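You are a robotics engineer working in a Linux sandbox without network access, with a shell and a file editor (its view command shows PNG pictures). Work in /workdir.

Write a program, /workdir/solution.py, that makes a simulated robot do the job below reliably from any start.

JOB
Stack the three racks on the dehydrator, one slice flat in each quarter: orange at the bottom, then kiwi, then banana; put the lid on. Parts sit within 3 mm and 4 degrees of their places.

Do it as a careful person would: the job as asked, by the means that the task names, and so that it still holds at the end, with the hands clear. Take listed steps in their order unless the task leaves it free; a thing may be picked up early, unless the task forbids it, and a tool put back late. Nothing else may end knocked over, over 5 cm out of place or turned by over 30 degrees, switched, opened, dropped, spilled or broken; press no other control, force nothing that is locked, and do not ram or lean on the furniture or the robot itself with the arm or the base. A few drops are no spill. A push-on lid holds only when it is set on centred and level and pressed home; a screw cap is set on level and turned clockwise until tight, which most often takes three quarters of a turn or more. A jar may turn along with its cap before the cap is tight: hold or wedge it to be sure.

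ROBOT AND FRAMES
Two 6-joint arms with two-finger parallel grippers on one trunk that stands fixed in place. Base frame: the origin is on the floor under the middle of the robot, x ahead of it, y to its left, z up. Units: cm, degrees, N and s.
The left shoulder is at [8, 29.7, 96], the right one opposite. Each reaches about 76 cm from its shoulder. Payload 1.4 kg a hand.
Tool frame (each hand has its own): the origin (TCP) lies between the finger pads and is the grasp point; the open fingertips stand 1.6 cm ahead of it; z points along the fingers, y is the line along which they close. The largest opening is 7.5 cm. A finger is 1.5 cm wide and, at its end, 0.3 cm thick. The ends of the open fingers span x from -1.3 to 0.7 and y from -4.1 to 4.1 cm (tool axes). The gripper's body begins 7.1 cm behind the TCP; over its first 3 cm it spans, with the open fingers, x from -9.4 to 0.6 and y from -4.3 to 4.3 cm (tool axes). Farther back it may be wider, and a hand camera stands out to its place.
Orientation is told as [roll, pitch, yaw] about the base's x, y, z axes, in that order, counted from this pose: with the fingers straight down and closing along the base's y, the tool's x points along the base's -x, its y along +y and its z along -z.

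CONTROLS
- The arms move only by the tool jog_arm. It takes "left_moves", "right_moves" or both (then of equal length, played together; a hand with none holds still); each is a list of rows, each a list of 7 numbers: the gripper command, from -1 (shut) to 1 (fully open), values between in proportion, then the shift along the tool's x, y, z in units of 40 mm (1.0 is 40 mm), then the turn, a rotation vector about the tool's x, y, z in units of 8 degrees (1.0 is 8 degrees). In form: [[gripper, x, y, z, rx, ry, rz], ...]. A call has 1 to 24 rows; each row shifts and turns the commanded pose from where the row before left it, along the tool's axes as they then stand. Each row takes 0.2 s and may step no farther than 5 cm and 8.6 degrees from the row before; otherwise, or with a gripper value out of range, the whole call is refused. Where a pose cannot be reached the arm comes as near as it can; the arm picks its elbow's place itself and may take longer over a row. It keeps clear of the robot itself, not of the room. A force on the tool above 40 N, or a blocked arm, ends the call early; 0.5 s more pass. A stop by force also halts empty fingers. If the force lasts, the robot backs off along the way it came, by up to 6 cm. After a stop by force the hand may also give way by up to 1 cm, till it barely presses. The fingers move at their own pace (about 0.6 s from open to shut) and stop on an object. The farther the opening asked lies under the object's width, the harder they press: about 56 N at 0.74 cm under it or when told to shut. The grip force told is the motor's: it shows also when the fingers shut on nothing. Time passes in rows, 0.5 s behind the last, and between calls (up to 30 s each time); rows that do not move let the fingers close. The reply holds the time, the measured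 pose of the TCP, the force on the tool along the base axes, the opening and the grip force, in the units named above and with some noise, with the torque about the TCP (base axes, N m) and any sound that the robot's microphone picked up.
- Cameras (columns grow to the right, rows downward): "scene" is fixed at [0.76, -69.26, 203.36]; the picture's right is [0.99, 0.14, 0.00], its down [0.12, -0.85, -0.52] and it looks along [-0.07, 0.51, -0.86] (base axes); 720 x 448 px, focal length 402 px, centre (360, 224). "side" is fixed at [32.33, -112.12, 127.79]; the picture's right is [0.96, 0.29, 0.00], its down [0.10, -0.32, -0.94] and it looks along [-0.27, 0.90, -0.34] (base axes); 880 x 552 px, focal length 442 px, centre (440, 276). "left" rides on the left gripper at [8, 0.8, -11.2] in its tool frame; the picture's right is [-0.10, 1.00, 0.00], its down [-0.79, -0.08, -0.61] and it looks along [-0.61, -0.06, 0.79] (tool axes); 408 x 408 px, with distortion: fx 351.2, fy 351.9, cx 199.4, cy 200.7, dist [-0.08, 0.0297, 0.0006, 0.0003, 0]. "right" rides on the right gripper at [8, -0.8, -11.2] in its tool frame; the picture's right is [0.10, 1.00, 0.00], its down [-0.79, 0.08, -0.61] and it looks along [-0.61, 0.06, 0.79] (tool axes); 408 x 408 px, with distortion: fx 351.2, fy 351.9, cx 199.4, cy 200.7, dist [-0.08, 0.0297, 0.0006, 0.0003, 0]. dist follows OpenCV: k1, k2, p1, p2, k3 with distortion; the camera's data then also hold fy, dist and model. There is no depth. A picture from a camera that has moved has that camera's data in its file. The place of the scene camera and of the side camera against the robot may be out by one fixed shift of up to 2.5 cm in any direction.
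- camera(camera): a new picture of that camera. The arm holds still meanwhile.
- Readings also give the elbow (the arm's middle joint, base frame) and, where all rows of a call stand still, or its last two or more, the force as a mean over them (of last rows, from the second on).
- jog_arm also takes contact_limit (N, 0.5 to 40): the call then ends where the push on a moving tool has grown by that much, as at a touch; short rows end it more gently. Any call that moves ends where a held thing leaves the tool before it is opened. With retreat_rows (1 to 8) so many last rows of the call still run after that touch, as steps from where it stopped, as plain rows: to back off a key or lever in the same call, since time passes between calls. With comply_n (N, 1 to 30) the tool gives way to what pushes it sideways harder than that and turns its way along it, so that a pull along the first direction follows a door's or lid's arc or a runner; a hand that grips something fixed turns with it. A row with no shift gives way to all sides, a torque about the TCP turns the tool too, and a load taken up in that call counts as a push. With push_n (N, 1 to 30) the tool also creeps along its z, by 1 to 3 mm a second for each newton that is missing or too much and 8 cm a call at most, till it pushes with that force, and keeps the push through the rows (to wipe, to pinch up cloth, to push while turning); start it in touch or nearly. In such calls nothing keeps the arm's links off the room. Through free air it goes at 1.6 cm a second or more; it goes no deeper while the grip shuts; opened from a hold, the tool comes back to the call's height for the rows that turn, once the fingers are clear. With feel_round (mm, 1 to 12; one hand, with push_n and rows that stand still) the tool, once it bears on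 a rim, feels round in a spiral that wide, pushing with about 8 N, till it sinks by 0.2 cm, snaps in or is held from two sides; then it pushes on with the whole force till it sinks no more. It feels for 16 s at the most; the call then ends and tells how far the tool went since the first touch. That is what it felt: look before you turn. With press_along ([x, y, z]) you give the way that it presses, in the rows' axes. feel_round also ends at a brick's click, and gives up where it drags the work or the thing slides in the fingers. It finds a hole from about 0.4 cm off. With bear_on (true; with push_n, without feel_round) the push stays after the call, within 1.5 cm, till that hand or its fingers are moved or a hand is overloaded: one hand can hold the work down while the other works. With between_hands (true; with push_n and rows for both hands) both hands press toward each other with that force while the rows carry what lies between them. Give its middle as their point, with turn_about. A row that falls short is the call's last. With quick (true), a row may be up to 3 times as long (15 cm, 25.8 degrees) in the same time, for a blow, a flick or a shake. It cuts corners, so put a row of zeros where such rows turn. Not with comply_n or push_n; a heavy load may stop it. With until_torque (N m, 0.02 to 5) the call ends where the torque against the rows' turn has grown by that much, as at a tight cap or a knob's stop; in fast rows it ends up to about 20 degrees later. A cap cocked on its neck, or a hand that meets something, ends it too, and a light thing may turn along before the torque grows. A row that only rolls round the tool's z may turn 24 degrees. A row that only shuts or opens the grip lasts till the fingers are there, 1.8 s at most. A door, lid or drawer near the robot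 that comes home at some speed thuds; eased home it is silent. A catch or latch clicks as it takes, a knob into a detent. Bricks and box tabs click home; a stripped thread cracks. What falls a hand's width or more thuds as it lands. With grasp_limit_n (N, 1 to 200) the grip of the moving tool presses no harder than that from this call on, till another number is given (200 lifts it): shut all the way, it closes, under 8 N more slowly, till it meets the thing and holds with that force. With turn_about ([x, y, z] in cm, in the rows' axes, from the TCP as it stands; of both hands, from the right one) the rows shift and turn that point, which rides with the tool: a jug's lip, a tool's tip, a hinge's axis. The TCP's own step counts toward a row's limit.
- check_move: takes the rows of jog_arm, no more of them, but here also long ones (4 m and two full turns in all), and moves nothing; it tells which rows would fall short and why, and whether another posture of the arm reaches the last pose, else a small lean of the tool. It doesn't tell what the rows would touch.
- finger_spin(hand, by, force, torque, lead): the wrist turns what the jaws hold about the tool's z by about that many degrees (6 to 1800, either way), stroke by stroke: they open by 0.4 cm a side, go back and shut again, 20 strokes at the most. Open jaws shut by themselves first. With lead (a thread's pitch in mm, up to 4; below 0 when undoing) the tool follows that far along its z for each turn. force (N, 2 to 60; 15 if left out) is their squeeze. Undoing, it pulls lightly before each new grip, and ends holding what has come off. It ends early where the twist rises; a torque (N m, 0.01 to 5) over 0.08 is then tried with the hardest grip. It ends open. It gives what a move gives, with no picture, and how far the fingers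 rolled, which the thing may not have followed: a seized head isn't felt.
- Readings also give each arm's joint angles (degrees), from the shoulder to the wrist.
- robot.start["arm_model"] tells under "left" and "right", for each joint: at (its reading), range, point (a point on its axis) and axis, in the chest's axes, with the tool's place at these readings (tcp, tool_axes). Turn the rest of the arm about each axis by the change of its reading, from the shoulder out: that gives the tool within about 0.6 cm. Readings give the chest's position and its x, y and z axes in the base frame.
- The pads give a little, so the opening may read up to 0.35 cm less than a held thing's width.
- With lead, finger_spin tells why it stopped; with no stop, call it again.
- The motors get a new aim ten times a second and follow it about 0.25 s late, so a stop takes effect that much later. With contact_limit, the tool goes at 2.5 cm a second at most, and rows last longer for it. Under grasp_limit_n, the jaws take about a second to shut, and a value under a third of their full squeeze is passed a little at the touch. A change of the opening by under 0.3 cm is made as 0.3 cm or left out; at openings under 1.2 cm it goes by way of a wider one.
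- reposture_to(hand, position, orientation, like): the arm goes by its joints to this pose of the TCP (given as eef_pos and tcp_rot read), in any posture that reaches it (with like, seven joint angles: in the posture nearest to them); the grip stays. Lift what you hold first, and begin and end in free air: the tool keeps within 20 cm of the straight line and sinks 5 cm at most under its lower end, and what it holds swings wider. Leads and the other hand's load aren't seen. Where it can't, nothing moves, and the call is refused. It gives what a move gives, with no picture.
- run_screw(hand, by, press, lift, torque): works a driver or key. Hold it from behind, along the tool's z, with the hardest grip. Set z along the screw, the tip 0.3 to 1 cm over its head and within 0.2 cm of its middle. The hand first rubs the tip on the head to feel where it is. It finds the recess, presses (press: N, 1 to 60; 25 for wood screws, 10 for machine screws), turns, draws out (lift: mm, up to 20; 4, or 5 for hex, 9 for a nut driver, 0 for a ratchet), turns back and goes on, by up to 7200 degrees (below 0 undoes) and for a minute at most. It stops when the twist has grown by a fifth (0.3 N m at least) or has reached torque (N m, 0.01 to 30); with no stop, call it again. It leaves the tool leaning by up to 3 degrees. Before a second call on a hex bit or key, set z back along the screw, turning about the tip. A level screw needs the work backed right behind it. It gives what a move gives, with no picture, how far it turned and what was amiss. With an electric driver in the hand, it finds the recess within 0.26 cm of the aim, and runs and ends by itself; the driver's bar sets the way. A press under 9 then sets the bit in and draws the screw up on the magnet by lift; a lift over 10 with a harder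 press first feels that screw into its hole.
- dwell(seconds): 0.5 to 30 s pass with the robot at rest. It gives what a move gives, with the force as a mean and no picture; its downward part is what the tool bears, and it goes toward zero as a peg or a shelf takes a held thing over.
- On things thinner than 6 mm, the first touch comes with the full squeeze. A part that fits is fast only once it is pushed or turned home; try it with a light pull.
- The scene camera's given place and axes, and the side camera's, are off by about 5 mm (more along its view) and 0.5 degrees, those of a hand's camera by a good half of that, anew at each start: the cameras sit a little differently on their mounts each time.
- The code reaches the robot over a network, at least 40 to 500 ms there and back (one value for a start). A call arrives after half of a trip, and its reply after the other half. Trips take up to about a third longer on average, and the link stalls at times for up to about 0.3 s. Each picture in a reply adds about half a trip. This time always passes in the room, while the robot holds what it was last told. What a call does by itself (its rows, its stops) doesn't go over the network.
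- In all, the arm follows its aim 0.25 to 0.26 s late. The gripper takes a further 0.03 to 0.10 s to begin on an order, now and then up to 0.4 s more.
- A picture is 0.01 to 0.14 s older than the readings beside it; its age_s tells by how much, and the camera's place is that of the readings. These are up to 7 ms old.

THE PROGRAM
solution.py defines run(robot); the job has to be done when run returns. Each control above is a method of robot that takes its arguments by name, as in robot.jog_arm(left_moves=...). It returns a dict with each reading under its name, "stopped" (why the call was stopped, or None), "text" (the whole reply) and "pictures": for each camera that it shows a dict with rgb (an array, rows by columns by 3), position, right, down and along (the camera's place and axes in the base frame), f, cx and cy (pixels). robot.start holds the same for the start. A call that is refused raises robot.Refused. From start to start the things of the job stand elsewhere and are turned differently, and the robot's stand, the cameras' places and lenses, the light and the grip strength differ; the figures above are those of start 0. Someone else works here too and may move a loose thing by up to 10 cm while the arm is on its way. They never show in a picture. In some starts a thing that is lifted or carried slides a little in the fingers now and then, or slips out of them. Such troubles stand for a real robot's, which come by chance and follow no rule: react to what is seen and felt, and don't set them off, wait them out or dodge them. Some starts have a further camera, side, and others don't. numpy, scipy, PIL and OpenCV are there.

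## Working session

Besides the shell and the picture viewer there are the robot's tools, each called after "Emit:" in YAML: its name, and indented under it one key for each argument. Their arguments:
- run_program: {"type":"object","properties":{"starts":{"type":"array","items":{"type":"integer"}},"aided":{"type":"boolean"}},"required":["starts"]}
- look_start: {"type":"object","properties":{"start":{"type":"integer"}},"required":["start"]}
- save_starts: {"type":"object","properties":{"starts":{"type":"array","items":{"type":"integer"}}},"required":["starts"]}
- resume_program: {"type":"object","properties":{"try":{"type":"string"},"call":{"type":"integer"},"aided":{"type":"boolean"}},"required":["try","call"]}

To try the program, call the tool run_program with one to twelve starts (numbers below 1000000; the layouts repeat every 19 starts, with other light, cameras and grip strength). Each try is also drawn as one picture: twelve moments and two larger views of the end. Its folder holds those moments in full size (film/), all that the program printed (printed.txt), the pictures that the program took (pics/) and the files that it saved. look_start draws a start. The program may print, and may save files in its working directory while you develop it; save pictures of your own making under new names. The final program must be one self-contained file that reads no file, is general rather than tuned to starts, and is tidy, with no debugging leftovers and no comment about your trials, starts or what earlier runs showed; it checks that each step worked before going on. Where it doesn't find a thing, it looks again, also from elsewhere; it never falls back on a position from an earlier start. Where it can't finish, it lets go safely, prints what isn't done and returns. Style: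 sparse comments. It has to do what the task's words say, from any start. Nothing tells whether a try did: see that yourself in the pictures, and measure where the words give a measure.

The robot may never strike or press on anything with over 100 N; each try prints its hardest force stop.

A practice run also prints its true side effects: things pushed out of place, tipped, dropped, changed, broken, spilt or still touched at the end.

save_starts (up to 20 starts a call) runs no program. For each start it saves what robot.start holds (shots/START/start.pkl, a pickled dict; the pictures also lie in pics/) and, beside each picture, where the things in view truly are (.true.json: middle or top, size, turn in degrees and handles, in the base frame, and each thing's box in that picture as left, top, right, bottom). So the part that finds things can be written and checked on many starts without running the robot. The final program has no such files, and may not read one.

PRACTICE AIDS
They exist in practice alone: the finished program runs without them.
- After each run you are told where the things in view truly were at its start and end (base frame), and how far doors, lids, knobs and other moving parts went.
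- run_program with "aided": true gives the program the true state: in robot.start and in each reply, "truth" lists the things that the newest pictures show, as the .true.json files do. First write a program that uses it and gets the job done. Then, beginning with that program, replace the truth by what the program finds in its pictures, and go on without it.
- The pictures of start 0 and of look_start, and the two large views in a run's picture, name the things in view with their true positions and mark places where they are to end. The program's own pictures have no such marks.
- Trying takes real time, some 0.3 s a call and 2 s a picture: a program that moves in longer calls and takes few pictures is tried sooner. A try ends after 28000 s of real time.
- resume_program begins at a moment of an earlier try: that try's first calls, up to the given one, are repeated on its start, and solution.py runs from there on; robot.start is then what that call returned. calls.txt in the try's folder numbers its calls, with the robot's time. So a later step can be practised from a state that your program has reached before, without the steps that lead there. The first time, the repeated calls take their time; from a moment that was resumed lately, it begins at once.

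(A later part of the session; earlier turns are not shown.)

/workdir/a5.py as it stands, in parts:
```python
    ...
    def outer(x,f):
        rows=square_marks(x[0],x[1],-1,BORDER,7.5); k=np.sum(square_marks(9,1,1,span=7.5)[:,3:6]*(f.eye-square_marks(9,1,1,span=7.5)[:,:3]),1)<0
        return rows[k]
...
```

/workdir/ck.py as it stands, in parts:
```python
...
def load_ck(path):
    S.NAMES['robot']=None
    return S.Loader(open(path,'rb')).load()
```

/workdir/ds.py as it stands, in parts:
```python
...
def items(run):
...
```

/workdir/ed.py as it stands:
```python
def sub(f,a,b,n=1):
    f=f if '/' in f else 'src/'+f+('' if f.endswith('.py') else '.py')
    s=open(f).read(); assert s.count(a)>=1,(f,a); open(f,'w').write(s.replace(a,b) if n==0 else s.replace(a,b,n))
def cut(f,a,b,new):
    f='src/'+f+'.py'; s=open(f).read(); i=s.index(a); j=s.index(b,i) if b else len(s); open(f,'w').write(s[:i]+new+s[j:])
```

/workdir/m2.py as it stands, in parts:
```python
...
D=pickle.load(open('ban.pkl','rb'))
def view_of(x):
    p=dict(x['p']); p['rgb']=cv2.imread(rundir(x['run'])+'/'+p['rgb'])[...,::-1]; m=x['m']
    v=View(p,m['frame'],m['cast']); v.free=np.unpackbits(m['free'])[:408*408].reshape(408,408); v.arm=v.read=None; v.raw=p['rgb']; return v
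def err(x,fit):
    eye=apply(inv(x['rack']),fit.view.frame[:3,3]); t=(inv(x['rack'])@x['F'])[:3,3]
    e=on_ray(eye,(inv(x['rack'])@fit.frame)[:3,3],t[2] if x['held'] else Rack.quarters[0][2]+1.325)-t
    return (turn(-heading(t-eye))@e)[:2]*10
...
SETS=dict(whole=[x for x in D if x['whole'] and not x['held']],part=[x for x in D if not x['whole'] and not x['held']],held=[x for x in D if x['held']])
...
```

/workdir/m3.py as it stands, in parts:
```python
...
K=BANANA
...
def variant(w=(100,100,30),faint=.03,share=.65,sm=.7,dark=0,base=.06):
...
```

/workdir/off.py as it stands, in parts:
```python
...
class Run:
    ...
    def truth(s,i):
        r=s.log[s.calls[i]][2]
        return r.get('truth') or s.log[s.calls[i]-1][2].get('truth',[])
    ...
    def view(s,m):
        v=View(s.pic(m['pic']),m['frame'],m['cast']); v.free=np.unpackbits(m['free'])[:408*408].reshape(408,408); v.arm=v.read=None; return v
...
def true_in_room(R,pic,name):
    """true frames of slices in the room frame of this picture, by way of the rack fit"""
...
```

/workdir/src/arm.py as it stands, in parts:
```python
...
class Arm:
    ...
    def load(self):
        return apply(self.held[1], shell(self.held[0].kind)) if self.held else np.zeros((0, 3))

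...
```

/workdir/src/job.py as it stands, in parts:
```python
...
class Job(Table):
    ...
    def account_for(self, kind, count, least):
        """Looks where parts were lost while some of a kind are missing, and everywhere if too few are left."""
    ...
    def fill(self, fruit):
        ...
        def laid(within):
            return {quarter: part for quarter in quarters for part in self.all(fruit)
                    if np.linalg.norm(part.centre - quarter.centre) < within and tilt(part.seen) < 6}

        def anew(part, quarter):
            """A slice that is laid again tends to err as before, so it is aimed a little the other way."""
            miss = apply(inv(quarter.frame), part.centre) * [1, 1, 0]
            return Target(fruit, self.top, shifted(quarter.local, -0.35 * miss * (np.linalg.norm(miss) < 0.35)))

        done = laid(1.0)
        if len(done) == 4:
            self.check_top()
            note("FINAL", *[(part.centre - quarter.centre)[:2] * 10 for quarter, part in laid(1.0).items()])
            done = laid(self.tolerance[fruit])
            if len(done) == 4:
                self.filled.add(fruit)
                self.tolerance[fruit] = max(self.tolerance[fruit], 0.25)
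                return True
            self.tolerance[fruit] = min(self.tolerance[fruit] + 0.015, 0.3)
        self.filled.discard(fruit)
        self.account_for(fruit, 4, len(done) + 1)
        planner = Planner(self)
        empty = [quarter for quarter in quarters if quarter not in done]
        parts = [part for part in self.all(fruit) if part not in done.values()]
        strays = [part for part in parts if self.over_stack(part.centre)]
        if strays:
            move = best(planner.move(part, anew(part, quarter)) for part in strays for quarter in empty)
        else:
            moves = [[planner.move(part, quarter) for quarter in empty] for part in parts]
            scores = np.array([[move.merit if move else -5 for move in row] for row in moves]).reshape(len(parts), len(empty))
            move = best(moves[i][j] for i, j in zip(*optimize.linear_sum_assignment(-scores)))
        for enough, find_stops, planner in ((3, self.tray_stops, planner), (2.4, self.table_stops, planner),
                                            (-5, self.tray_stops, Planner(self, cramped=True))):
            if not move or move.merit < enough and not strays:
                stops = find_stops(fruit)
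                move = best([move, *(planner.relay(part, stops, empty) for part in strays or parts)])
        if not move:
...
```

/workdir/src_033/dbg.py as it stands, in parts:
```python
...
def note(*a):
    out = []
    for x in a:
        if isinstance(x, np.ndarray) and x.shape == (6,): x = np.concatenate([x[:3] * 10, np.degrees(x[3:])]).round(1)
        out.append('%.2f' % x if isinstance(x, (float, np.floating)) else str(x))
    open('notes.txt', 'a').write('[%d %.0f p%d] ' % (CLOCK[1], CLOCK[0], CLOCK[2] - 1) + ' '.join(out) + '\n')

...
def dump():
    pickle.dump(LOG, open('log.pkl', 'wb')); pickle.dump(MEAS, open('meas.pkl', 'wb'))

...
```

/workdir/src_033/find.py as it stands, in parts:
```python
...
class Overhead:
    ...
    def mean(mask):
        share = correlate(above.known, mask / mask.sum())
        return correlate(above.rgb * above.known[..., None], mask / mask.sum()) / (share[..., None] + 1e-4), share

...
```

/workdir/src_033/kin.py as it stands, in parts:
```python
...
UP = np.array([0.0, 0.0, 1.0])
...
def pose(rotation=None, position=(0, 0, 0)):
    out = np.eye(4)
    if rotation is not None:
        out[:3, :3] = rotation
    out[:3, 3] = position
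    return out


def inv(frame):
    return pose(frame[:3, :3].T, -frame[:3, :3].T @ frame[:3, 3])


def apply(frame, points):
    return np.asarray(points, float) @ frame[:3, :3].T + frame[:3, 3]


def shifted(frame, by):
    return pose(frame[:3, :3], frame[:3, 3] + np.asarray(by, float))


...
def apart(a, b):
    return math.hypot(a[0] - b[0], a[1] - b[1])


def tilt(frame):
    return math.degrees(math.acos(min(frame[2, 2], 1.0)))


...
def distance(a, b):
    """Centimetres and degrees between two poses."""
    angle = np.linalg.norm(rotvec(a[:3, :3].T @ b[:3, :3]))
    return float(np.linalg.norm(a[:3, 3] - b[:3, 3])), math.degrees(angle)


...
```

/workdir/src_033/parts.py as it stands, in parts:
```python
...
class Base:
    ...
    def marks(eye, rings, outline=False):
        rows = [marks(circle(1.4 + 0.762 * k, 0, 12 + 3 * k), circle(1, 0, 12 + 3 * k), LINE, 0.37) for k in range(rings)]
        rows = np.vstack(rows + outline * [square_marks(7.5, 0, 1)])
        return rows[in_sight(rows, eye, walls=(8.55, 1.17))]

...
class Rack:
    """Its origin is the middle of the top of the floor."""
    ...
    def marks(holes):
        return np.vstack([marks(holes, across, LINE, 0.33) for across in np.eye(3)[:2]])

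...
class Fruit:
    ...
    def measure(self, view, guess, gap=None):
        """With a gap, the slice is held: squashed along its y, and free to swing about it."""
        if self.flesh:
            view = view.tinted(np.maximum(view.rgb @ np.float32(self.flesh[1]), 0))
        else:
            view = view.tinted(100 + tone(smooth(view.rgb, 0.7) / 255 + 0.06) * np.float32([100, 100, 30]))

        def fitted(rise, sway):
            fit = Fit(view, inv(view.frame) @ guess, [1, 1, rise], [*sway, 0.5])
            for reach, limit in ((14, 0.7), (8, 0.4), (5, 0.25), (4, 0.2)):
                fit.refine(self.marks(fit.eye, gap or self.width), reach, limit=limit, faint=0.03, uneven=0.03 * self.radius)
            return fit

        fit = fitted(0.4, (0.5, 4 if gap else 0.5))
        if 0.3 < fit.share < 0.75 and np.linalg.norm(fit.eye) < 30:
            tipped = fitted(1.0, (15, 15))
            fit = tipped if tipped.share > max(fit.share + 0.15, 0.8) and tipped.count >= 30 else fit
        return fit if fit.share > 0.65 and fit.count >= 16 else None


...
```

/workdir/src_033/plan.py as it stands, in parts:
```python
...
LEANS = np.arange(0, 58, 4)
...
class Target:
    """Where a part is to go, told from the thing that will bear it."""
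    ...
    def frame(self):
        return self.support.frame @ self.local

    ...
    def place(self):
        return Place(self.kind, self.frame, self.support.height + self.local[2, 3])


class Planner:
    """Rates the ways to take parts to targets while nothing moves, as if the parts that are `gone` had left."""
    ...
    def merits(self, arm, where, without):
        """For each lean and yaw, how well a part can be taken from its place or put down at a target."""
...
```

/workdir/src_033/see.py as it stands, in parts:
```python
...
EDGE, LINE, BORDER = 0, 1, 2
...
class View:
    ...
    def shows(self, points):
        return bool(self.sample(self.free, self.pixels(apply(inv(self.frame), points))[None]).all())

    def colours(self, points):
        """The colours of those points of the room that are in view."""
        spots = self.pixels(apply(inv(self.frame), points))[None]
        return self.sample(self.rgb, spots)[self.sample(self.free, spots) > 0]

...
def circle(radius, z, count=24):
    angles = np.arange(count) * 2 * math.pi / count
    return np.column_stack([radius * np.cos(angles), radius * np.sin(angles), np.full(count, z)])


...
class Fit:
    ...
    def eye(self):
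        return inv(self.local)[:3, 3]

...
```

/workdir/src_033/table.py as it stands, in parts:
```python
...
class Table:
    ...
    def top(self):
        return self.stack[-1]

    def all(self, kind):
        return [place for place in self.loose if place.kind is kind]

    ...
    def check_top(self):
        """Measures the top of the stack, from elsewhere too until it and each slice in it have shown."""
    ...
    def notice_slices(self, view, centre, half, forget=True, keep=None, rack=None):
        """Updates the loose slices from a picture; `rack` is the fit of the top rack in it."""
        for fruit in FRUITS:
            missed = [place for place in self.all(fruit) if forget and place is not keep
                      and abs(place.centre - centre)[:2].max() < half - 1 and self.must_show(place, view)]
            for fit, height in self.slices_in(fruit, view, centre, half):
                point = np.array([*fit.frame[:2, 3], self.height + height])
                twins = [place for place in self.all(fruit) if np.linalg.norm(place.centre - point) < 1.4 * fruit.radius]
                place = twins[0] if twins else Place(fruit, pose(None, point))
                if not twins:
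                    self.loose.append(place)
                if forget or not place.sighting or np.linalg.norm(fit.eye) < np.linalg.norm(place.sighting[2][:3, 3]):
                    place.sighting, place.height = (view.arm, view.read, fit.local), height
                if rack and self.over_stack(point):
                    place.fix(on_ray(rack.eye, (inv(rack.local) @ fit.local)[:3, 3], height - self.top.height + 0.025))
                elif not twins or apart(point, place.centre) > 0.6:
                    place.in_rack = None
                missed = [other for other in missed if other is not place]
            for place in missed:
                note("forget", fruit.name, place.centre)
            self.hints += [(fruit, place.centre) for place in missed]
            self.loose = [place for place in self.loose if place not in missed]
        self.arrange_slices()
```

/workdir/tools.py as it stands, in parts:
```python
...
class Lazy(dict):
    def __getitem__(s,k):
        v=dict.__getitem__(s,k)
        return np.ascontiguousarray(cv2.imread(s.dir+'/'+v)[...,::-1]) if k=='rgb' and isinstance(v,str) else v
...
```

```bash
cd /workdir && cat > m4.py <<'E'
"""negatives"""
from off import *
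rng=np.random.default_rng(0); D=[]
for rn in (28,29,33,34):
  for d in sorted(glob.glob('runs/%03d_*'%rn)):
    s=int(d.split('start')[1]); R=Run((rn,s)); n=0
    for pic in sorted({m['pic'] for m in R.meas if 25<m['pic']<150}):
        T=[np.array(t['centre']) for t in R.truth(pic) if 'banana' in t['name']]; p=R.pic(pic)
        def add(m,F,what): D.append(dict(run=(rn,s),pic=pic,p={k:dict.__getitem__(p,k) for k in dict(p)},m={k:m[k] for k in ('frame','cast','free')},F=F,what=what,held=False))
        ms=[m for m in R.meas if m['pic']==pic]
        for m in ms:
            if m['kind']=='banana' and T:
                e=m['frame'][:3,3]; ray=m['guess'][:3,3]-e; ray/=np.linalg.norm(ray)
                if min(np.linalg.norm(np.cross(ray,t-e)) for t in T)>4.5: add(m,m['guess'],'guess')
        rk=[m for m in ms if m['kind']=='rack' and m['fit'] and m['fit'][0][2,3]>79]
        if rk and len(ms)>1 and (rk[-1]['fit'][0][2,3]>86.3 or rng.random()<.25):
            m=rk[-1]; v=R.view(m); F=m['fit'][0]
            try: Fs=[f for n in ('banana','kiwi','orange') for f in true_in_room(R,pic,n)[1]]
            except Exception: continue
            for q in Rack.quarters:
                Q=F@pose(None,q+1.3*UP)
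                if Fs and min(apart(Q[:3,3],f[:3,3]) for f in Fs)>5 and v.shows(apply(Q,circle(1.8,0))): add(m,Q,'mesh')
pickle.dump(D,open('neg.pkl','wb')); print(collections.Counter(x['what'] for x in D))
E
python3 m4.py; cat > m5.py <<'E'
from m3 import *
N=pickle.load(open('neg.pkl','rb')); S=dict(SETS,mesh=[x for x in N if x['what']=='mesh'],guess=[x for x in N if x['what']=='guess']); S['whole']=S['whole'][::2]
def job(a):
    f=variant(faint=a[0],share=0,w=(100,100,a[1])); out=[]; rng=np.random.default_rng(0)
    for x in S[a[2]]:
        fit=f(view_of(x),shifted(x['F'],[*rng.normal(0,.2,2),0])); out.append(fit.share if fit else 0)
    return np.array(out)
if __name__=='__main__':
    A=[(f,w,s) for s in ('whole','mesh','guess') for f,w in ((.03,30),(.02,30),(.015,30),(.015,15))]
    for a,E in zip(A,Pool(2).map(job,A)): print(a,len(E),np.histogram(E,[0,.5,.6,.65,.7,.75,.8,.85,.9,1.01])[0])
E
time python3 m5.py
```

```text
Counter({'guess': 1401, 'mesh': 188})
(0.03, 30, 'whole') 607 [  0  14  14  11  15  26  27  86 414]
(0.02, 30, 'whole') 607 [  1   0   7   4   7  15  34 104 435]
(0.015, 30, 'whole') 607 [  1   0   0   0   3  25  35  92 451]
(0.015, 15, 'whole') 607 [  1   0   1   0   8  40  35 115 407]
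(0.03, 30, 'mesh') 188 [188   0   0   0   0   0   0   0   0]
(0.02, 30, 'mesh') 188 [183   5   0   0   0   0   0   0   0]
(0.015, 30, 'mesh') 188 [165  21   2   0   0   0   0   0   0]
(0.015, 15, 'mesh') 188 [188   0   0   0   0   0   0   0   0]
(0.03, 30, 'guess') 1401 [1368   19    9    2    1    2    0    0    0]
(0.02, 30, 'guess') 1401 [1333   48   14    3    2    0    1    0    0]
(0.015, 30, 'guess') 1401 [1271  107   13    4    4    1    1    0    0]
(0.015, 15, 'guess') 1401 [1340   43   11    1    4    1    1    0    0]
real	2m5.605s
user	3m43.979s
sys	0m24.099s
```

```bash
cd /workdir && cat > m6.py <<'E'
from m3 import *
import m2,m3
N=pickle.load(open('neg.pkl','rb')); S=dict(mesh=[x for x in N if x['what']=='mesh'],guess=[x for x in N if x['what']=='guess'][::2])
W=SETS['whole']; S['whole']=[x for x in W if x['run'][1] not in (56,69)][::5]+[x for x in W if x['run'][1] in (56,69)][::5]
def lit(x,g):
    v=view_of(x); v.rgb=(np.minimum(v.raw*g,255)/x['m']['cast']).astype(np.float32); return v
def mk2(eye,gap,inner):
    out = circle(1, 0, 48); rim = K.radius*out * [1, gap / K.width, 1]; near=out @ eye > K.radius
    if not inner: return marks(rim - np.outer(near, (K.origin - 0.1) * UP), -out, BORDER)
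    return np.vstack([marks(rim,-out,BORDER),marks(rim[near]-(K.origin - 0.1) * UP,-out[near],BORDER)])
def job(a):
    m3.mk=lambda e,g,i:mk2(e,g,a[1]); f=variant(faint=.015,share=0,w=(100,100,25)); out=[]; rng=np.random.default_rng(0)
    for x in S[a[2]]:
        fit=f(lit(x,a[0]),shifted(x['F'],[*rng.normal(0,.2,2),0])); out.append((fit.share,*(err(x,fit) if 'rack' in x else (0,0))) if fit else (0,0,0))
    return np.array(out)
if __name__=='__main__':
    A=[(g,i,'whole') for g in (1.,1.25,1.5) for i in (0,1)]+[(1.,i,s) for s in ('mesh','guess') for i in (0,1)]
    for a,E in zip(A,Pool(2).map(job,A)): ok=E[:,0]>.65; print(a,len(E),np.histogram(E[:,0],[0,.5,.6,.65,.7,.75,.8,.85,.9,1.01])[0],E[ok,1:].mean(0).round(2),E[ok,1:].std(0).round(2))
    B={}
    for x in W:
        v=view_of(x); v.rgb=v.raw.astype(np.float32); B.setdefault(x['run'],[]).append(np.median(v.colours(apply(x['F'],circle(1.3,0))),0))
    print(sorted((int(np.median(b,0)[2]),int(np.median(b,0)[1]),r[1]) for r,b in B.items()))
E
time python3 m6.py 2>&1 | grep -v Warn
```

```text
  for a,E in zip(A,Pool(2).map(job,A)): ok=E[:,0]>.65; print(a,len(E),np.histogram(E[:,0],[0,.5,.6,.65,.7,.75,.8,.85,.9,1.01])[0],E[ok,1:].mean(0).round(2),E[ok,1:].std(0).round(2))
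  ret = um.true_divide(
  ret = _var(a, axis=axis, dtype=dtype, out=out, ddof=ddof,
  arrmean = um.true_divide(arrmean, div, out=arrmean,
  ret = um.true_divide(
(1.0, 0, 'whole') 244 [  0   0   0   1   1   7  21  35 179] [ 0.27 -0.09] [0.55 0.52]
(1.0, 1, 'whole') 244 [ 0  5 21 51 60 13 33 30 31] [ 0.4  -0.07] [0.6  0.53]
(1.25, 0, 'whole') 244 [  0   2   4   5   9  22  13  44 145] [0.09 0.01] [0.74 0.57]
(1.25, 1, 'whole') 244 [ 0  3 16 49 40 33 39 33 31] [0.28 0.05] [0.73 0.62]
(1.5, 0, 'whole') 244 [ 2 17 19 19 15 23 27 49 73] [-0.19  0.08] [0.91 0.56]
(1.5, 1, 'whole') 244 [11 18 26 28 43 28 38 26 26] [-0.05  0.18] [0.84 0.61]
(1.0, 0, 'mesh') 188 [178  10   0   0   0   0   0   0   0] [nan nan] [nan nan]
(1.0, 1, 'mesh') 188 [185   3   0   0   0   0   0   0   0] [nan nan] [nan nan]
(1.0, 0, 'guess') 701 [651  42   6   1   1   0   0   0   0] [0. 0.] [0. 0.]
(1.0, 1, 'guess') 701 [688  11   1   0   1   0   0   0   0] [0. 0.] [0. 0.]
[(120, 142, 26), (141, 183, 49), (149, 184, 43), (157, 196, 41), (159, 192, 12), (159, 200, 8), (159, 205, 37), (160, 208, 25), (162, 190, 79), (163, 200, 50), (164, 206, 51), (165, 198, 38), (165, 206, 47), (166, 204, 40), (170, 204, 20), (170, 210, 32), (171, 207, 2), (171, 210, 42), (171, 221, 66), (171, 221, 70), (172, 230, 48), (173, 210, 53), (174, 210, 67), (174, 217, 5), (175, 217, 31), (175, 237, 11), (176, 227, 6), (177, 206, 35), (177, 210, 19), (177, 218, 28), (178, 228, 55), (179, 219, 71), (181, 213, 27), (183, 226, 45), (184, 227, 24), (185, 214, 60), (185, 222, 52), (185, 236, 69), (188, 237, 46), (197, 220, 39), (198, 235, 4), (199, 234, 10), (201, 229, 44), (202, 235, 34), (202, 244, 29), (203, 254, 3), (205, 240, 33), (205, 245, 33), (207, 246, 4), (208, 254, 21), (220, 249, 18), (220, 254, 17), (221, 253, 1), (222, 254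, 17), (229, 254, 54), (250, 254, 56)]
real	1m25.448s
user	1m43.581s
sys	0m13.252s
```

```bash
cd /workdir && sed -n '/^class Rack/,/^class Lid/p' src/parts.py; cat > m7.py <<'E'
from off import *
np.set_printoptions(precision=1,suppress=True,linewidth=200)
rows=[]
for rn in (28,29,33,34):
  for d in sorted(glob.glob('runs/%03d_*'%rn)):
    M=pickle.load(open(d+'/meas.pkl','rb'))
    for m in M:
        if m['kind']=='rack' and m['fit'] and m['fit'][0][2,3]>79 and any(n['pic']==m['pic'] and n['kind'] in('banana','kiwi','orange') for n in M):
            F=m['fit'][0]; eye=apply(inv(F),m['frame'][:3,3]); rows.append((int(d.split('start')[1]),m['pic'],m['fit'][1]*100,m['fit'][2],distance(F,m['guess'])[0]*10,tilt(F),np.linalg.norm(eye),np.degrees(np.arcsin(eye[2]/np.linalg.norm(eye)))))
R=np.array(rows); print(len(R)); print(np.histogram2d(R[:,2],R[:,4],[[0,75,80,85,90,95,101],[0,2,3,4,6,8,99]])[0]); print(R[R[:,4]>5.5][:40])
E
python3 m7.py
```

```text
class Rack:
    """Its origin is the middle of the top of the floor."""

    name, origin, top, period, pattern = "rack", 0.4, 3.6, 90, 6.8
    post, pitch = (1.3, 2.65), 0.7
    width, spare, ease, bite, squeeze, hold = 2.6, 2.9, 0.6, 1.3, 30, 0.6
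    quarters = square_grid([-4.38, 4.38])
    lattice = square_grid(np.arange(-10.5, 11) * pitch)
    solids = [block(HALF, HALF, 0, floor=True), *fence(HALF, HALF, 0.4, top), *fence(HALF, HALF, 0.9, 0.6),
              block(HALF, 0.13, 0.4), block(0.13, HALF, 0.4), block(0, 0, post[1], radius=post[0])]

    @staticmethod
    def shade(x, y):
        return np.where((np.hypot(x, y) < 1.5) | (np.minimum(abs(x), abs(y)) < 0.25), 0.6, 1.0)

    @classmethod
    def holes(cls, eye):
        points = cls.lattice
        seen = in_sight(points, eye, walls=(7.8, 0.7), post=(1.6, 3.0))
        run = (eye[:2] - points[:, :2]) / max(eye[2], 0.1)
        for height in (0, 0.25, 0.5):
            seen &= np.abs(points[:, :2] + run * height).min(axis=1) > 0.33
        return points[seen]

    @staticmethod
    def marks(holes):
        return np.vstack([marks(holes, across, LINE, 0.33) for across in np.eye(3)[:2]])

    @classmethod
    def lock(cls, view, local):
        """Moves a pose on to the lattice of holes where that shows best; its origin then lies in that patch."""
        grid, grain = view.grain(local, np.arange(-56, 57) * cls.pitch / 4, 2)
        best = -1, local
        for yaw in range(-9, 10, 3):
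            angles = np.moveaxis(grid @ turn(yaw), -1, 0)[:2] * 2 * math.pi / cls.pitch
            waves = np.array([smooth(grain * np.cos(a), 7) + 1j * smooth(grain * np.sin(a), 7) for a in angles])
            strength = abs(waves).min(axis=0)
            i, j = np.unravel_index(strength.argmax(), strength.shape)
            if strength[i, j] > best[0]:
                crossing = np.angle(waves[:, i, j]) + 2 * math.pi * np.round(angles[:, i, j] / (2 * math.pi))
                best = strength[i, j], local @ pose(turn(yaw)) @ pose(None, [*crossing * cls.pitch / (2 * math.pi), 0])
        return best

    @classmethod
    def centred(cls, view, local, expected):
        """Shifts a pose by whole holes to where the ribs, the hub and the frame show best."""
        shifts = square_grid(np.arange(-11, 12) * cls.pitch)

        def contrast(dark, beside, *bounds):
            return view.darkness(apply(local, shifts[:, None, None] + np.stack([dark, *beside])), *bounds)

        ribs = fourfold(marks([[k * cls.pitch, 0, 0.2] for k in range(3, 12)], [0.0, 1.0, 0.0]))
        score = contrast(ribs[:, :3], [ribs[:, :3] * [1, 1, 0] + side * cls.pitch * ribs[:, 3:6] for side in (-1, 1)])
        ring = circle(1, 0, 36)
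        ring[:, 2] = np.where(ring @ inv(local)[:3, 3] < cls.post[0], cls.post[1], 0)
        score += contrast(ring, [ring * [radius, radius, 1] for radius in (1.45, 1.6, 1.75, 1.9)])
        edge = square_marks(8.1, 0.6, 1, span=7, count=41)
        score += contrast(edge[:, :3] - edge[:, 3:6] / 4, [edge[:, :3] + edge[:, 3:6] / 4]) / 4
        # Shadows can pass for ribs, but not for the crisp edges of the frame and the hub.
        score = 0.4 * score + contrast(ring * [1.22, 1.22, 1], [ring * [1.38, 1.38, 1]], 0, 0.2)
        score += contrast(edge[::2, :3] - 0.08 * edge[::2, 3:6], [edge[::2, :3] + 0.08 * edge[::2, 3:6]], -0.2, 0.2)
        score += 1.5 * (np.linalg.norm((shifts - apply(inv(local), expected))[:, :2], axis=1) < 0.3)
        return score.max(), local @ pose(None, shifts[score.argmax()])

    @classmethod
    def measure(cls, view, guess):
        strength, local = cls.lock(view, inv(view.frame) @ guess)
        if strength < 0.008:
            return None
        fit = Fit(view, local, 1, 4)
        for radius in (1.8, 2.6, 3.6, 5, 7):
            fit.refine(cls.marks(cls.lattice[np.linalg.norm(cls.lattice, axis=1) < radius]), 5, limit=0.3)
        likeness, local = cls.centred(view, fit.local, apply(inv(view.frame), guess[:3, 3]))
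        fit = Fit(view, local, 1, 4)
        for reach in (4, 3, 2):
            fit.refine(cls.marks(cls.holes(fit.eye)), reach, limit=0.3)
        fit.lead = strength, likeness
        return fit if likeness > 7.5 and fit.share > 0.6 and fit.count > 60 else None


class Lid:
2840
[[   3.    0.    1.    2.    0.    1.]
 [   6.    3.    5.    4.    3.    0.]
 [  13.    0.    3.    3.    0.    0.]
 [  25.    5.    3.    0.    0.    1.]
 [  41.    6.    0.    0.    2.    3.]
 [2211.  364.   73.   43.   13.    2.]]
[[ 31.   50.   99.  208.    5.6   0.3  22.2  29.7]
 [ 31.   96.  100.  179.    7.2   0.2  17.   41. ]
 [ 33.   40.  100.  278.    6.6   0.4  21.7  32.5]
 [ 33.   71.  100.  453.    5.7   0.1  22.2  37.4]
 [ 20.   55.   82.7 110.   99.1   0.9  23.7  51.6]
 [ 20.   58.   97.4 152.    6.    0.1  23.2  52.2]
 [ 31.   80.  100.  204.    6.6   0.2  22.4  35.1]
 [ 33.   39.   99.2 263.    7.1   0.5  21.5  33.6]
 [ 50.  132.  100.  418.    5.6   0.1  23.8  41.9]
 [ 50.  134.  100.  225.    6.4   0.2  18.1  35.2]
 [ 52.   39.   92.8 309.    9.9   0.7  22.5  32.9]
 [ 45.   53.  100.   75.   78.1   0.1  16.7  49.8]
 [ 69.  189.   97.7 127.    7.2   0.2  12.4  25.9]
 [ 69.  190.   98.5 129.    6.7   0.2  12.5  25.3]
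 [ 69.  191.   98.9  93.    8.5   0.4  15.5  43.3]
 [ 69.  203.  100.  211.    7.4   0.2  18.3  34.8]
 [ 69.  221.   85.4 368.    8.4   0.5  31.3  34.9]
 [ 69.  222.   93.3 195.    8.6   0.1  23.4  32.1]
 [ 69.  231.   72.7 424.    8.1   0.4  31.2  34.8]
 [ 69.  232.   92.7 268.    7.7   0.   24.1  34.4]
 [ 69.  251.   79.2 411.    7.5   0.5  31.2  34.9]
 [ 69.  252.   94.7 215.    7.9   0.1  23.5  35. ]
 [ 69.  260.   77.5 396.    6.8   0.4  31.3  34.6]
 [ 69.  261.   97.9 233.    6.8   0.1  23.7  34.7]
 [ 69.  270.   78.8 394.    6.3   0.4  31.2  34.8]
 [ 69.  271.   98.2 269.    6.    0.1  24.2  34.1]
 [ 69.  283.   98.7 302.    5.5   0.   24.6  35.8]
 [ 69.  291.   78.1 396.    5.6   0.4  31.1  34.9]
 [ 69.  292.   98.2 214.    7.    0.1  23.6  34.7]
 [ 69.  309.   72.2 423.    5.9   0.3  31.4  34.6]
 [ 69.  310.   97.2 278.    6.2   0.1  24.2  34.2]
 [ 69.  321.   98.5 265.    5.6   0.1  24.3  33.8]
 [ 71.   39.   93.8 243.    9.1   0.6  20.7  33.4]
 [ 79.   35.   99.3 410.    6.4   0.3  21.5  33.2]]
```

```bash
cd /workdir && python3 - <<'E'
from ed import *
sub('parts','np.float32([100, 100, 30]))','np.float32([100, 100, 25]))',1)
sub('parts','''        def fitted(rise, sway):''','''        faint = 0.03 if gap or self.flesh else 0.015

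        def fitted(rise, sway):''',1)
sub('parts','limit=limit, faint=0.03, uneven=0.03 * self.radius','limit=limit, faint=faint, uneven=0.03 * self.radius',1)
sub('table','''if forget and place is not keep
''','''if forget and place is not keep and place.in_rack is None
''',1)
sub('job','''        done = laid(1.0)
        if len(done) == 4:
            self.check_top()
            note("FINAL", *[(part.centre - quarter.centre)[:2] * 10 for quarter, part in laid(1.0).items()])
            done = laid(self.tolerance[fruit])
''','''        self.filled.discard(fruit)
        self.account_for(fruit, 4, min(len(laid(1.0)) + 1, 4))
        done = laid(1.0)
        if len(done) == 4:
            self.check_top()
            note("FINAL", *[(part.centre - quarter.centre)[:2] * 10 for quarter, part in laid(1.0).items()])
            if len(self.all(fruit)) < 4:
                return False
            done = laid(self.tolerance[fruit])
''',1)
sub('job','''        self.filled.discard(fruit)
        self.account_for(fruit, 4, len(done) + 1)
''','',1)
E
sed -i 's/\[100, 100, 25\]))\n\n/X/' src/parts.py; grep -n -B4 -A3 "faint = 0.03" src/parts.py; ./mk.sh; ls runs/034_start88/ck*; head -30 runs/034_start88/notes.txt | cut -c1-150; cat > n1.py <<'E'
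from ck import *
import glob
np.set_printoptions(precision=1,suppress=True,linewidth=200)
cks=sorted(glob.glob('runs/034_start88/ck*.pkl'),key=lambda p:int(p.split('ck')[-1][:-4])); job=load_ck(cks[1]); print(cks[1],job.top.centre,job.height); F=job.top.frame.copy()
for dx in (-3,0,2,4):
    job.top.frame=shifted(F,[dx,0,0]); seat=Target(Rack,job.top,pose(None,.87*UP)); P=Planner(job)
    for a in job.arms: print(dx,a.hand,P.merits(a,seat,None).max(1)[5:])
job.top.frame=F
for p in job.all(Rack): print(p.centre,Planner(job).merits(job.left,p,None).max(1)[5:])
print(LEANS[5:])
E
python3 n1.py; sed -n '/^class Base/,/^class Rack/p' src/parts.py | head -24
```

```text
264-            view = view.tinted(np.maximum(view.rgb @ np.float32(self.flesh[1]), 0))
265-        else:
266-            view = view.tinted(100 + tone(smooth(view.rgb, 0.7) / 255 + 0.06) * np.float32([100, 100, 25]))
267-
268:        faint = 0.03 if gap or self.flesh else 0.015
269-
270-        def fitted(rise, sway):
271-            fit = Fit(view, inv(view.frame) @ guess, [1, 1, rise], [*sway, 0.5])
2350 ../solution.py
runs/034_start88/ck0.pkl
runs/034_start88/ck101.pkl
runs/034_start88/ck111.pkl
runs/034_start88/ck121.pkl
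runs/034_start88/ck132.pkl
runs/034_start88/ck142.pkl
runs/034_start88/ck152.pkl
runs/034_start88/ck162.pkl
runs/034_start88/ck174.pkl
runs/034_start88/ck176.pkl
runs/034_start88/ck178.pkl
runs/034_start88/ck180.pkl
runs/034_start88/ck182.pkl
runs/034_start88/ck184.pkl
runs/034_start88/ck186.pkl
runs/034_start88/ck188.pkl
runs/034_start88/ck190.pkl
runs/034_start88/ck57.pkl
runs/034_start88/ck70.pkl
runs/034_start88/ck80.pkl
runs/034_start88/ck91.pkl
[0 0 p-1] mount left 0.84 [ 0.38  0.22 -0.12]
[0 0 p-1] mount right 0.87 [-0.22  0.12  0.1 ]
[0 0 p-1] ck
[2 3 p0] base left 1.00 230 [ 7.1 -0.7  1.6 -0.3 -0.3  0. ]
[4 6 p1] base left 0.99 190 [-13.6 -61.8   0.9  -0.2  -0.4   1.3]
[4 6 p1] moved dehydrator [-13.6 -61.8   0.9  -0.2  -0.4   1.3]
[6 9 p2] base left 1.00 229 [ -3.7 -18.    0.7  -0.1   0.   -1.1]
[6 9 p2] moved dehydrator [ -3.7 -18.    0.7  -0.1   0.   -1.1]
[8 12 p3] base left 1.00 210 [-4.1  1.2 -0.1  0.1  0.2  0. ]
[8 12 p3] mount left 0.90 [ 0.41  0.25 -0.14]
[13 28 p4] base right 1.00 235 [-8.8 17.3 -6.2  2.   3.3  2.4]
[15 33 p5] base right 1.00 218 [ 3.6  0.2 -0.2  1.3 -0.   0.8]
[17 39 p6] base right 1.00 222 [-0.1 -1.4  0.8  0.1  0.1  0. ]
[19 44 p7] base right 1.00 208 [ 1.   2.4  1.3 -0.1  0.   0.1]
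[19 44 p7] mount right 0.89 [-0.21  0.12  0.1 ]
[24 60 p8] base left 1.00 233 [ 2.2 -1.4 -0.3 -0.  -0.1  0.1]
[24 60 p8] mount left 0.87 [ 0.4   0.25 -0.14]
[44 83 p18] found rack 0.98 804 [55.97 24.93 74.49] 0.63
[44 83 p18] found rack 0.96 758 [56.56 49.23 74.57] 0.93
[44 83 p18] found rack 0.86 692 [77.98 26.52 74.5 ] 0.42
[57 108 p24] found lid 1.00 76 [ 78.81 -34.44  75.8 ] 0.13
[57 108 p24] tray [ 52.38 -26.16  74.37] 88.95 [-3.2  1.4 -0.   0.   0.  -1. ]
[57 108 p24] ck
[61 150 p25] PULL rack [55.99 24.73 74.96] [-7.16  0.76  0.  ] 28.00
[67 171 p26] pulled [-6.46  0.58  0.1 ] [1.2, -0.6, 1.9]
[70 174 p27] drawn [-5.25  0.2  -0.16]
[70 174 p27] ck
[72 179 p28] PULL rack [50.72 24.93 74.79] [-7.15  0.81  0.  ] 28.00
[77 199 p29] pulled [-6.53  0.76  0.25] [2.1, 0.0, 0.9]
[80 202 p30] drawn [-5.19  0.3   0.02]
runs/034_start88/ck57.pkl [65.9  0.5 81.7] 74.37511716638535
-3 left [-inf -inf -inf -inf -inf  3.3  3.7  4.   4.   4. ]
-3 right [-inf -inf -inf -inf -inf  3.2  3.6  4.   4.   4. ]
0 left [-inf -inf -inf -inf -inf -inf -inf  3.5  3.9  4. ]
0 right [-inf -inf -inf -inf -inf -inf -inf  3.4  3.8  4. ]
2 left [-inf -inf -inf -inf -inf -inf -inf -inf  3.4  3.8]
2 right [-inf -inf -inf -inf -inf -inf -inf -inf  3.3  3.7]
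4 left [-inf -inf -inf -inf -inf -inf -inf -inf -inf  3.4]
4 right [-inf -inf -inf -inf -inf -inf -inf -inf -inf  3.2]
[56.  24.7 74.8] [ 3.7  3.7  3.7  3.8  3.8  3.8  3.7  3.7  3.7 -inf]
[56.7 48.9 74.8] [ 3.7  3.8  3.8  3.9  3.9  3.9  3.8  3.8  3.8 -inf]
[77.9 26.3 74.8] [-inf -inf -inf -inf -inf -inf -inf -inf -inf -inf]
[20 24 28 32 36 40 44 48 52 56]
class Base:
    """Its origin is the middle of the dark plate."""

    name, origin, top, period, pattern = "dehydrator", 7.33, 1.17, 90, 8.8
    solids = [block(HALF, HALF, 0, floor=True), *fence(HALF, HALF, 0.4, top)]

    @staticmethod
    def shade(x, y):
        return np.where(np.maximum(abs(x), abs(y)) < 7.5, 0.3, 1.0)

    @staticmethod
    def marks(eye, rings, outline=False):
        rows = [marks(circle(1.4 + 0.762 * k, 0, 12 + 3 * k), circle(1, 0, 12 + 3 * k), LINE, 0.37) for k in range(rings)]
        rows = np.vstack(rows + outline * [square_marks(7.5, 0, 1)])
        return rows[in_sight(rows, eye, walls=(8.55, 1.17))]

    @staticmethod
    def lock(view, local):
        """Moves a pose on to the middle of the rings, and to the distance that their size tells."""
        grid, grain = view.grain(local, np.arange(-80, 81) * 0.1, 4)
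        best = -math.inf, local
        for scale in np.geomspace(0.62, 1.6, 25):
            out = np.linalg.norm(grid[28:-28, 28:-28], axis=-1) / scale
            score = correlate(grain, -np.cos(2 * math.pi * (out - 1.4) / 0.762) * (abs(out - 2.16) < 1.14)) / scale ** 2
```

```bash
cd /workdir && wc -l src/*.py | tail -40 && cat src/plan.py
```

```text
   321 src/arm.py
    97 src/dbg.py
    26 src/exp1.py
    27 src/exp10.py
    17 src/exp11.py
    28 src/exp12.py
    13 src/exp13.py
    32 src/exp14.py
    32 src/exp15.py
    46 src/exp2.py
     1 src/exp20.py
    19 src/exp21.py
     4 src/exp22.py
    54 src/exp3.py
    11 src/exp4.py
     9 src/exp5.py
    17 src/exp6.py
    37 src/exp7.py
    49 src/exp8.py
    29 src/exp9.py
    47 src/exp_common.py
   100 src/find.py
   503 src/job.py
    74 src/job0.py
   158 src/kin.py
    42 src/models.py
   286 src/parts.py
   142 src/plan.py
   137 src/room.py
   214 src/see.py
   350 src/table.py
  2922 total


# ---------------------------------------------------------------- choosing how to hold a part

LEANS = np.arange(0, 58, 4)
YAWS = np.arange(0, 360, 10)
CLAW = 1.3

Move = collections.namedtuple("Move", "merit arm part target yaw lean cramped")
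Pull = collections.namedtuple("Pull", "merit arm part start end")


def grasp_on(kind, frame, yaw, lean):
    return frame @ grasp_pose(kind.hold * UP, yaw, lean)


def opening_for(kind, cramped):
    return kind.width + (0.6 if cramped else kind.spare)


def merit(room, arm, tool, gap, rise, runs_in=False):
    """How well a hand can work at a pose and rise from it; minus infinity where it cannot."""
    aside = abs(wrap(heading(tool[:3, 1]) - 90 - heading(tool[:3, 3] - arm.kin.foot)))
    if aside > 75 or arm.kin.margin(tool) < -3:
        return -math.inf
    margin = min(arm.margin(tool), arm.margin(shifted(tool, rise * UP)))
    clear = (room.way_in if runs_in else room.clearance)(arm, tool, gap) if margin > 0.3 else 0
    return 0.25 * min(margin, 4) + 3 * min(clear, 1.0) - aside / 100 if clear > 0.15 else -math.inf


def best(moves):
    return max((move for move in moves if move), key=lambda move: move.merit, default=None)


class Target:
    """Where a part is to go, told from the thing that will bear it."""

    def __init__(self, kind, support, local, exact=True):
        self.kind, self.support, self.local, self.exact = kind, support, local, exact
        self.hover = Rack.top + 1.2 if isinstance(kind, Fruit) else 2.4
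        self.opening = opening_for(kind, isinstance(kind, Fruit))

    @property
    def frame(self):
        return self.support.frame @ self.local

    @property
    def centre(self):
        return self.frame[:3, 3]

    def place(self):
        return Place(self.kind, self.frame, self.support.height + self.local[2, 3])


class Planner:
    """Rates the ways to take parts to targets while nothing moves, as if the parts that are `gone` had left."""

    def __init__(self, table, *gone, cramped=False):
        self.table, self.room, self.cramped = table, functools.partial(table.room, *gone), cramped
        self.merits = functools.lru_cache(maxsize=None)(self.merits)

    def merits(self, arm, where, without):
        """For each lean and yaw, how well a part can be taken from its place or put down at a target."""
        cramped = self.cramped and isinstance(where, Place)
        if isinstance(where, Target):
            gap, rise, face = where.opening, where.hover, UP
        else:
            gap, rise, face = opening_for(where.kind, cramped), 1.5, where.seen[:3, 2]
        tools = [grasp_on(where.kind, where.frame, yaw, lean) for lean in LEANS for yaw in YAWS]
        room, whole = self.room(without, cramped and self.table.tray), self.room(without)
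        worths = np.array([merit(room, arm, tool, gap, rise, isinstance(where, Place)) for tool in tools])
        for k in np.flatnonzero(np.isfinite(worths)):
            worths[k] += (cramped and 6 * min(whole.clearance(arm, tools[k], gap), 0.5)) - self.qualms(tools[k], face)
        return worths.reshape(len(LEANS), -1)

    def qualms(self, tool, face):
        """What speaks against a grasp that closes askew to a tipped face, or is like one that has failed."""
        return (10 * max(abs(tool[:3, 1] @ face) - 0.04, 0)
                + sum(2 * max(1 - np.dot(distance(tool, failed), (1 / 4, 1 / 50)), 0) for failed in self.table.mishaps))

    def is_free(self, target, part, margin=0.2):
        points = apply(target.frame, shell(part.kind) + UP * (0.3 if isinstance(part.kind, Fruit) else 1.0))
        return self.room(part).distances(points).min() > margin

    def move(self, part, target):
        """The best grasp, by either hand, that serves both to pick a part up and to put it down."""
        round_part, moves = isinstance(part.kind, Fruit), []
        fold = 1 if round_part else len(YAWS) // 4
        cost = abs(LEANS - 12) / 30 + (np.where(LEANS > 42, math.inf, np.maximum(LEANS - 28, 0) / 10) if target.exact else 0)
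        for arm in self.table.arms if self.is_free(target, part) else ():
            picks = self.merits(arm, part, part if round_part else None)
            if np.isfinite(picks).any():
                puts = self.merits(arm, target, part if apart(part.centre, target.centre) < 25 - 15 * round_part else None)
                puts = np.tile(puts.reshape(len(LEANS), -1, fold).max(axis=1), len(YAWS) // fold)
                total = picks + puts - cost[:, None]
                row, column = np.unravel_index(total.argmax(), total.shape)
                moves.append(Move(total[row, column], arm, part, target, YAWS[column], LEANS[row], self.cramped))
        return best(move for move in moves if np.isfinite(move.merit))

    def relay(self, part, stops, targets):
        """The first leg of the best way to any of the targets by way of a stop."""
        moves, then = [], Planner(self.table, part)
        for stop in stops:
            first, rested = self.move(part, stop), stop.place()
            second = first and best(then.move(rested, target) for target in targets)
            moves.append(second and first._replace(merit=min(first.merit + 2, second.merit) - 1))
        return best(moves)

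    def free_run(self, part, way, most, margin=0.3):
        """How far a part can slide that way."""
        room, underside = self.room(part), apply(part.frame, shell(part.kind)) + 0.9 * UP
        free = [room.elbow_room(underside + length * way).min() > margin for length in np.arange(0.5, most + 0.1, 0.5)]
        return np.cumprod(free).sum() / 2

    @staticmethod
    def hooks(arm, part, way):
        """Where fingertips can draw a part along: worth, point, lean and the idle travel."""
        if part.kind is Rack:
            wall = 8.6 / np.abs(way @ part.frame[:3, :2]).max()
            for lean, inside, depth in itertools.product((28, 36, 44, 50, 55), (1.4, 2, 2.6, 3.2, 3.8), (1.2, 2.0)):
                idle = inside - (depth - 0.3) * math.tan(math.radians(lean))
                yield depth - lean / 30 - idle, part.centre + (wall - inside) * way + (Rack.top - depth) * UP, lean, idle
        else:
            # Past some 44 degrees of lean the pads no longer touch the lid, only the smooth fingers do.
            for lean, inside in itertools.product((28, 33, 37, 40, 43, 47, 51), (0.8, 1.3, 2)):
                points = apply(part.frame, square_marks(HALF - inside, 0, 1, span=7, count=7)[:, :3])
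                yield inside - (lean / 38) ** 6, min(points, key=lambda point: apart(point, arm.kin.foot)), lean, 0.8

    def pull(self, part, wanted):
        """The best way to draw a part closer by about that shift, the lid by its top, a rack by its near wall."""
        arm, pulls = self.table.nearer_arm(part.centre), []
        room, others = self.room(), self.room(part)
        for aside, margin in itertools.product(range(-40, 41, 10), (0.3, 1.8)):
            way = turn(heading(wanted) + aside)[:, 0]
            length = self.free_run(part, way, np.linalg.norm(wanted), margin)
            for worth, point, lean, idle in self.hooks(arm, part, way) if length >= 1 else ():
                yaw, gain = heading(point - arm.kin.foot), length * math.cos(math.radians(aside))
                start = grasp_pose(point, yaw, lean)
                end = grasp_pose(point + (length + idle) * way, yaw, max(lean - 1.5 * gain, 28) if part.kind is Lid else lean)
                worth += margin + gain / 2 + min(merit(room, arm, start, CLAW, 2), merit(others, arm, end, CLAW, 0))
                pulls.append(Pull(worth - self.qualms(start, UP), arm, part, start, end))
        return best(pull for pull in pulls if np.isfinite(pull.merit))
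```

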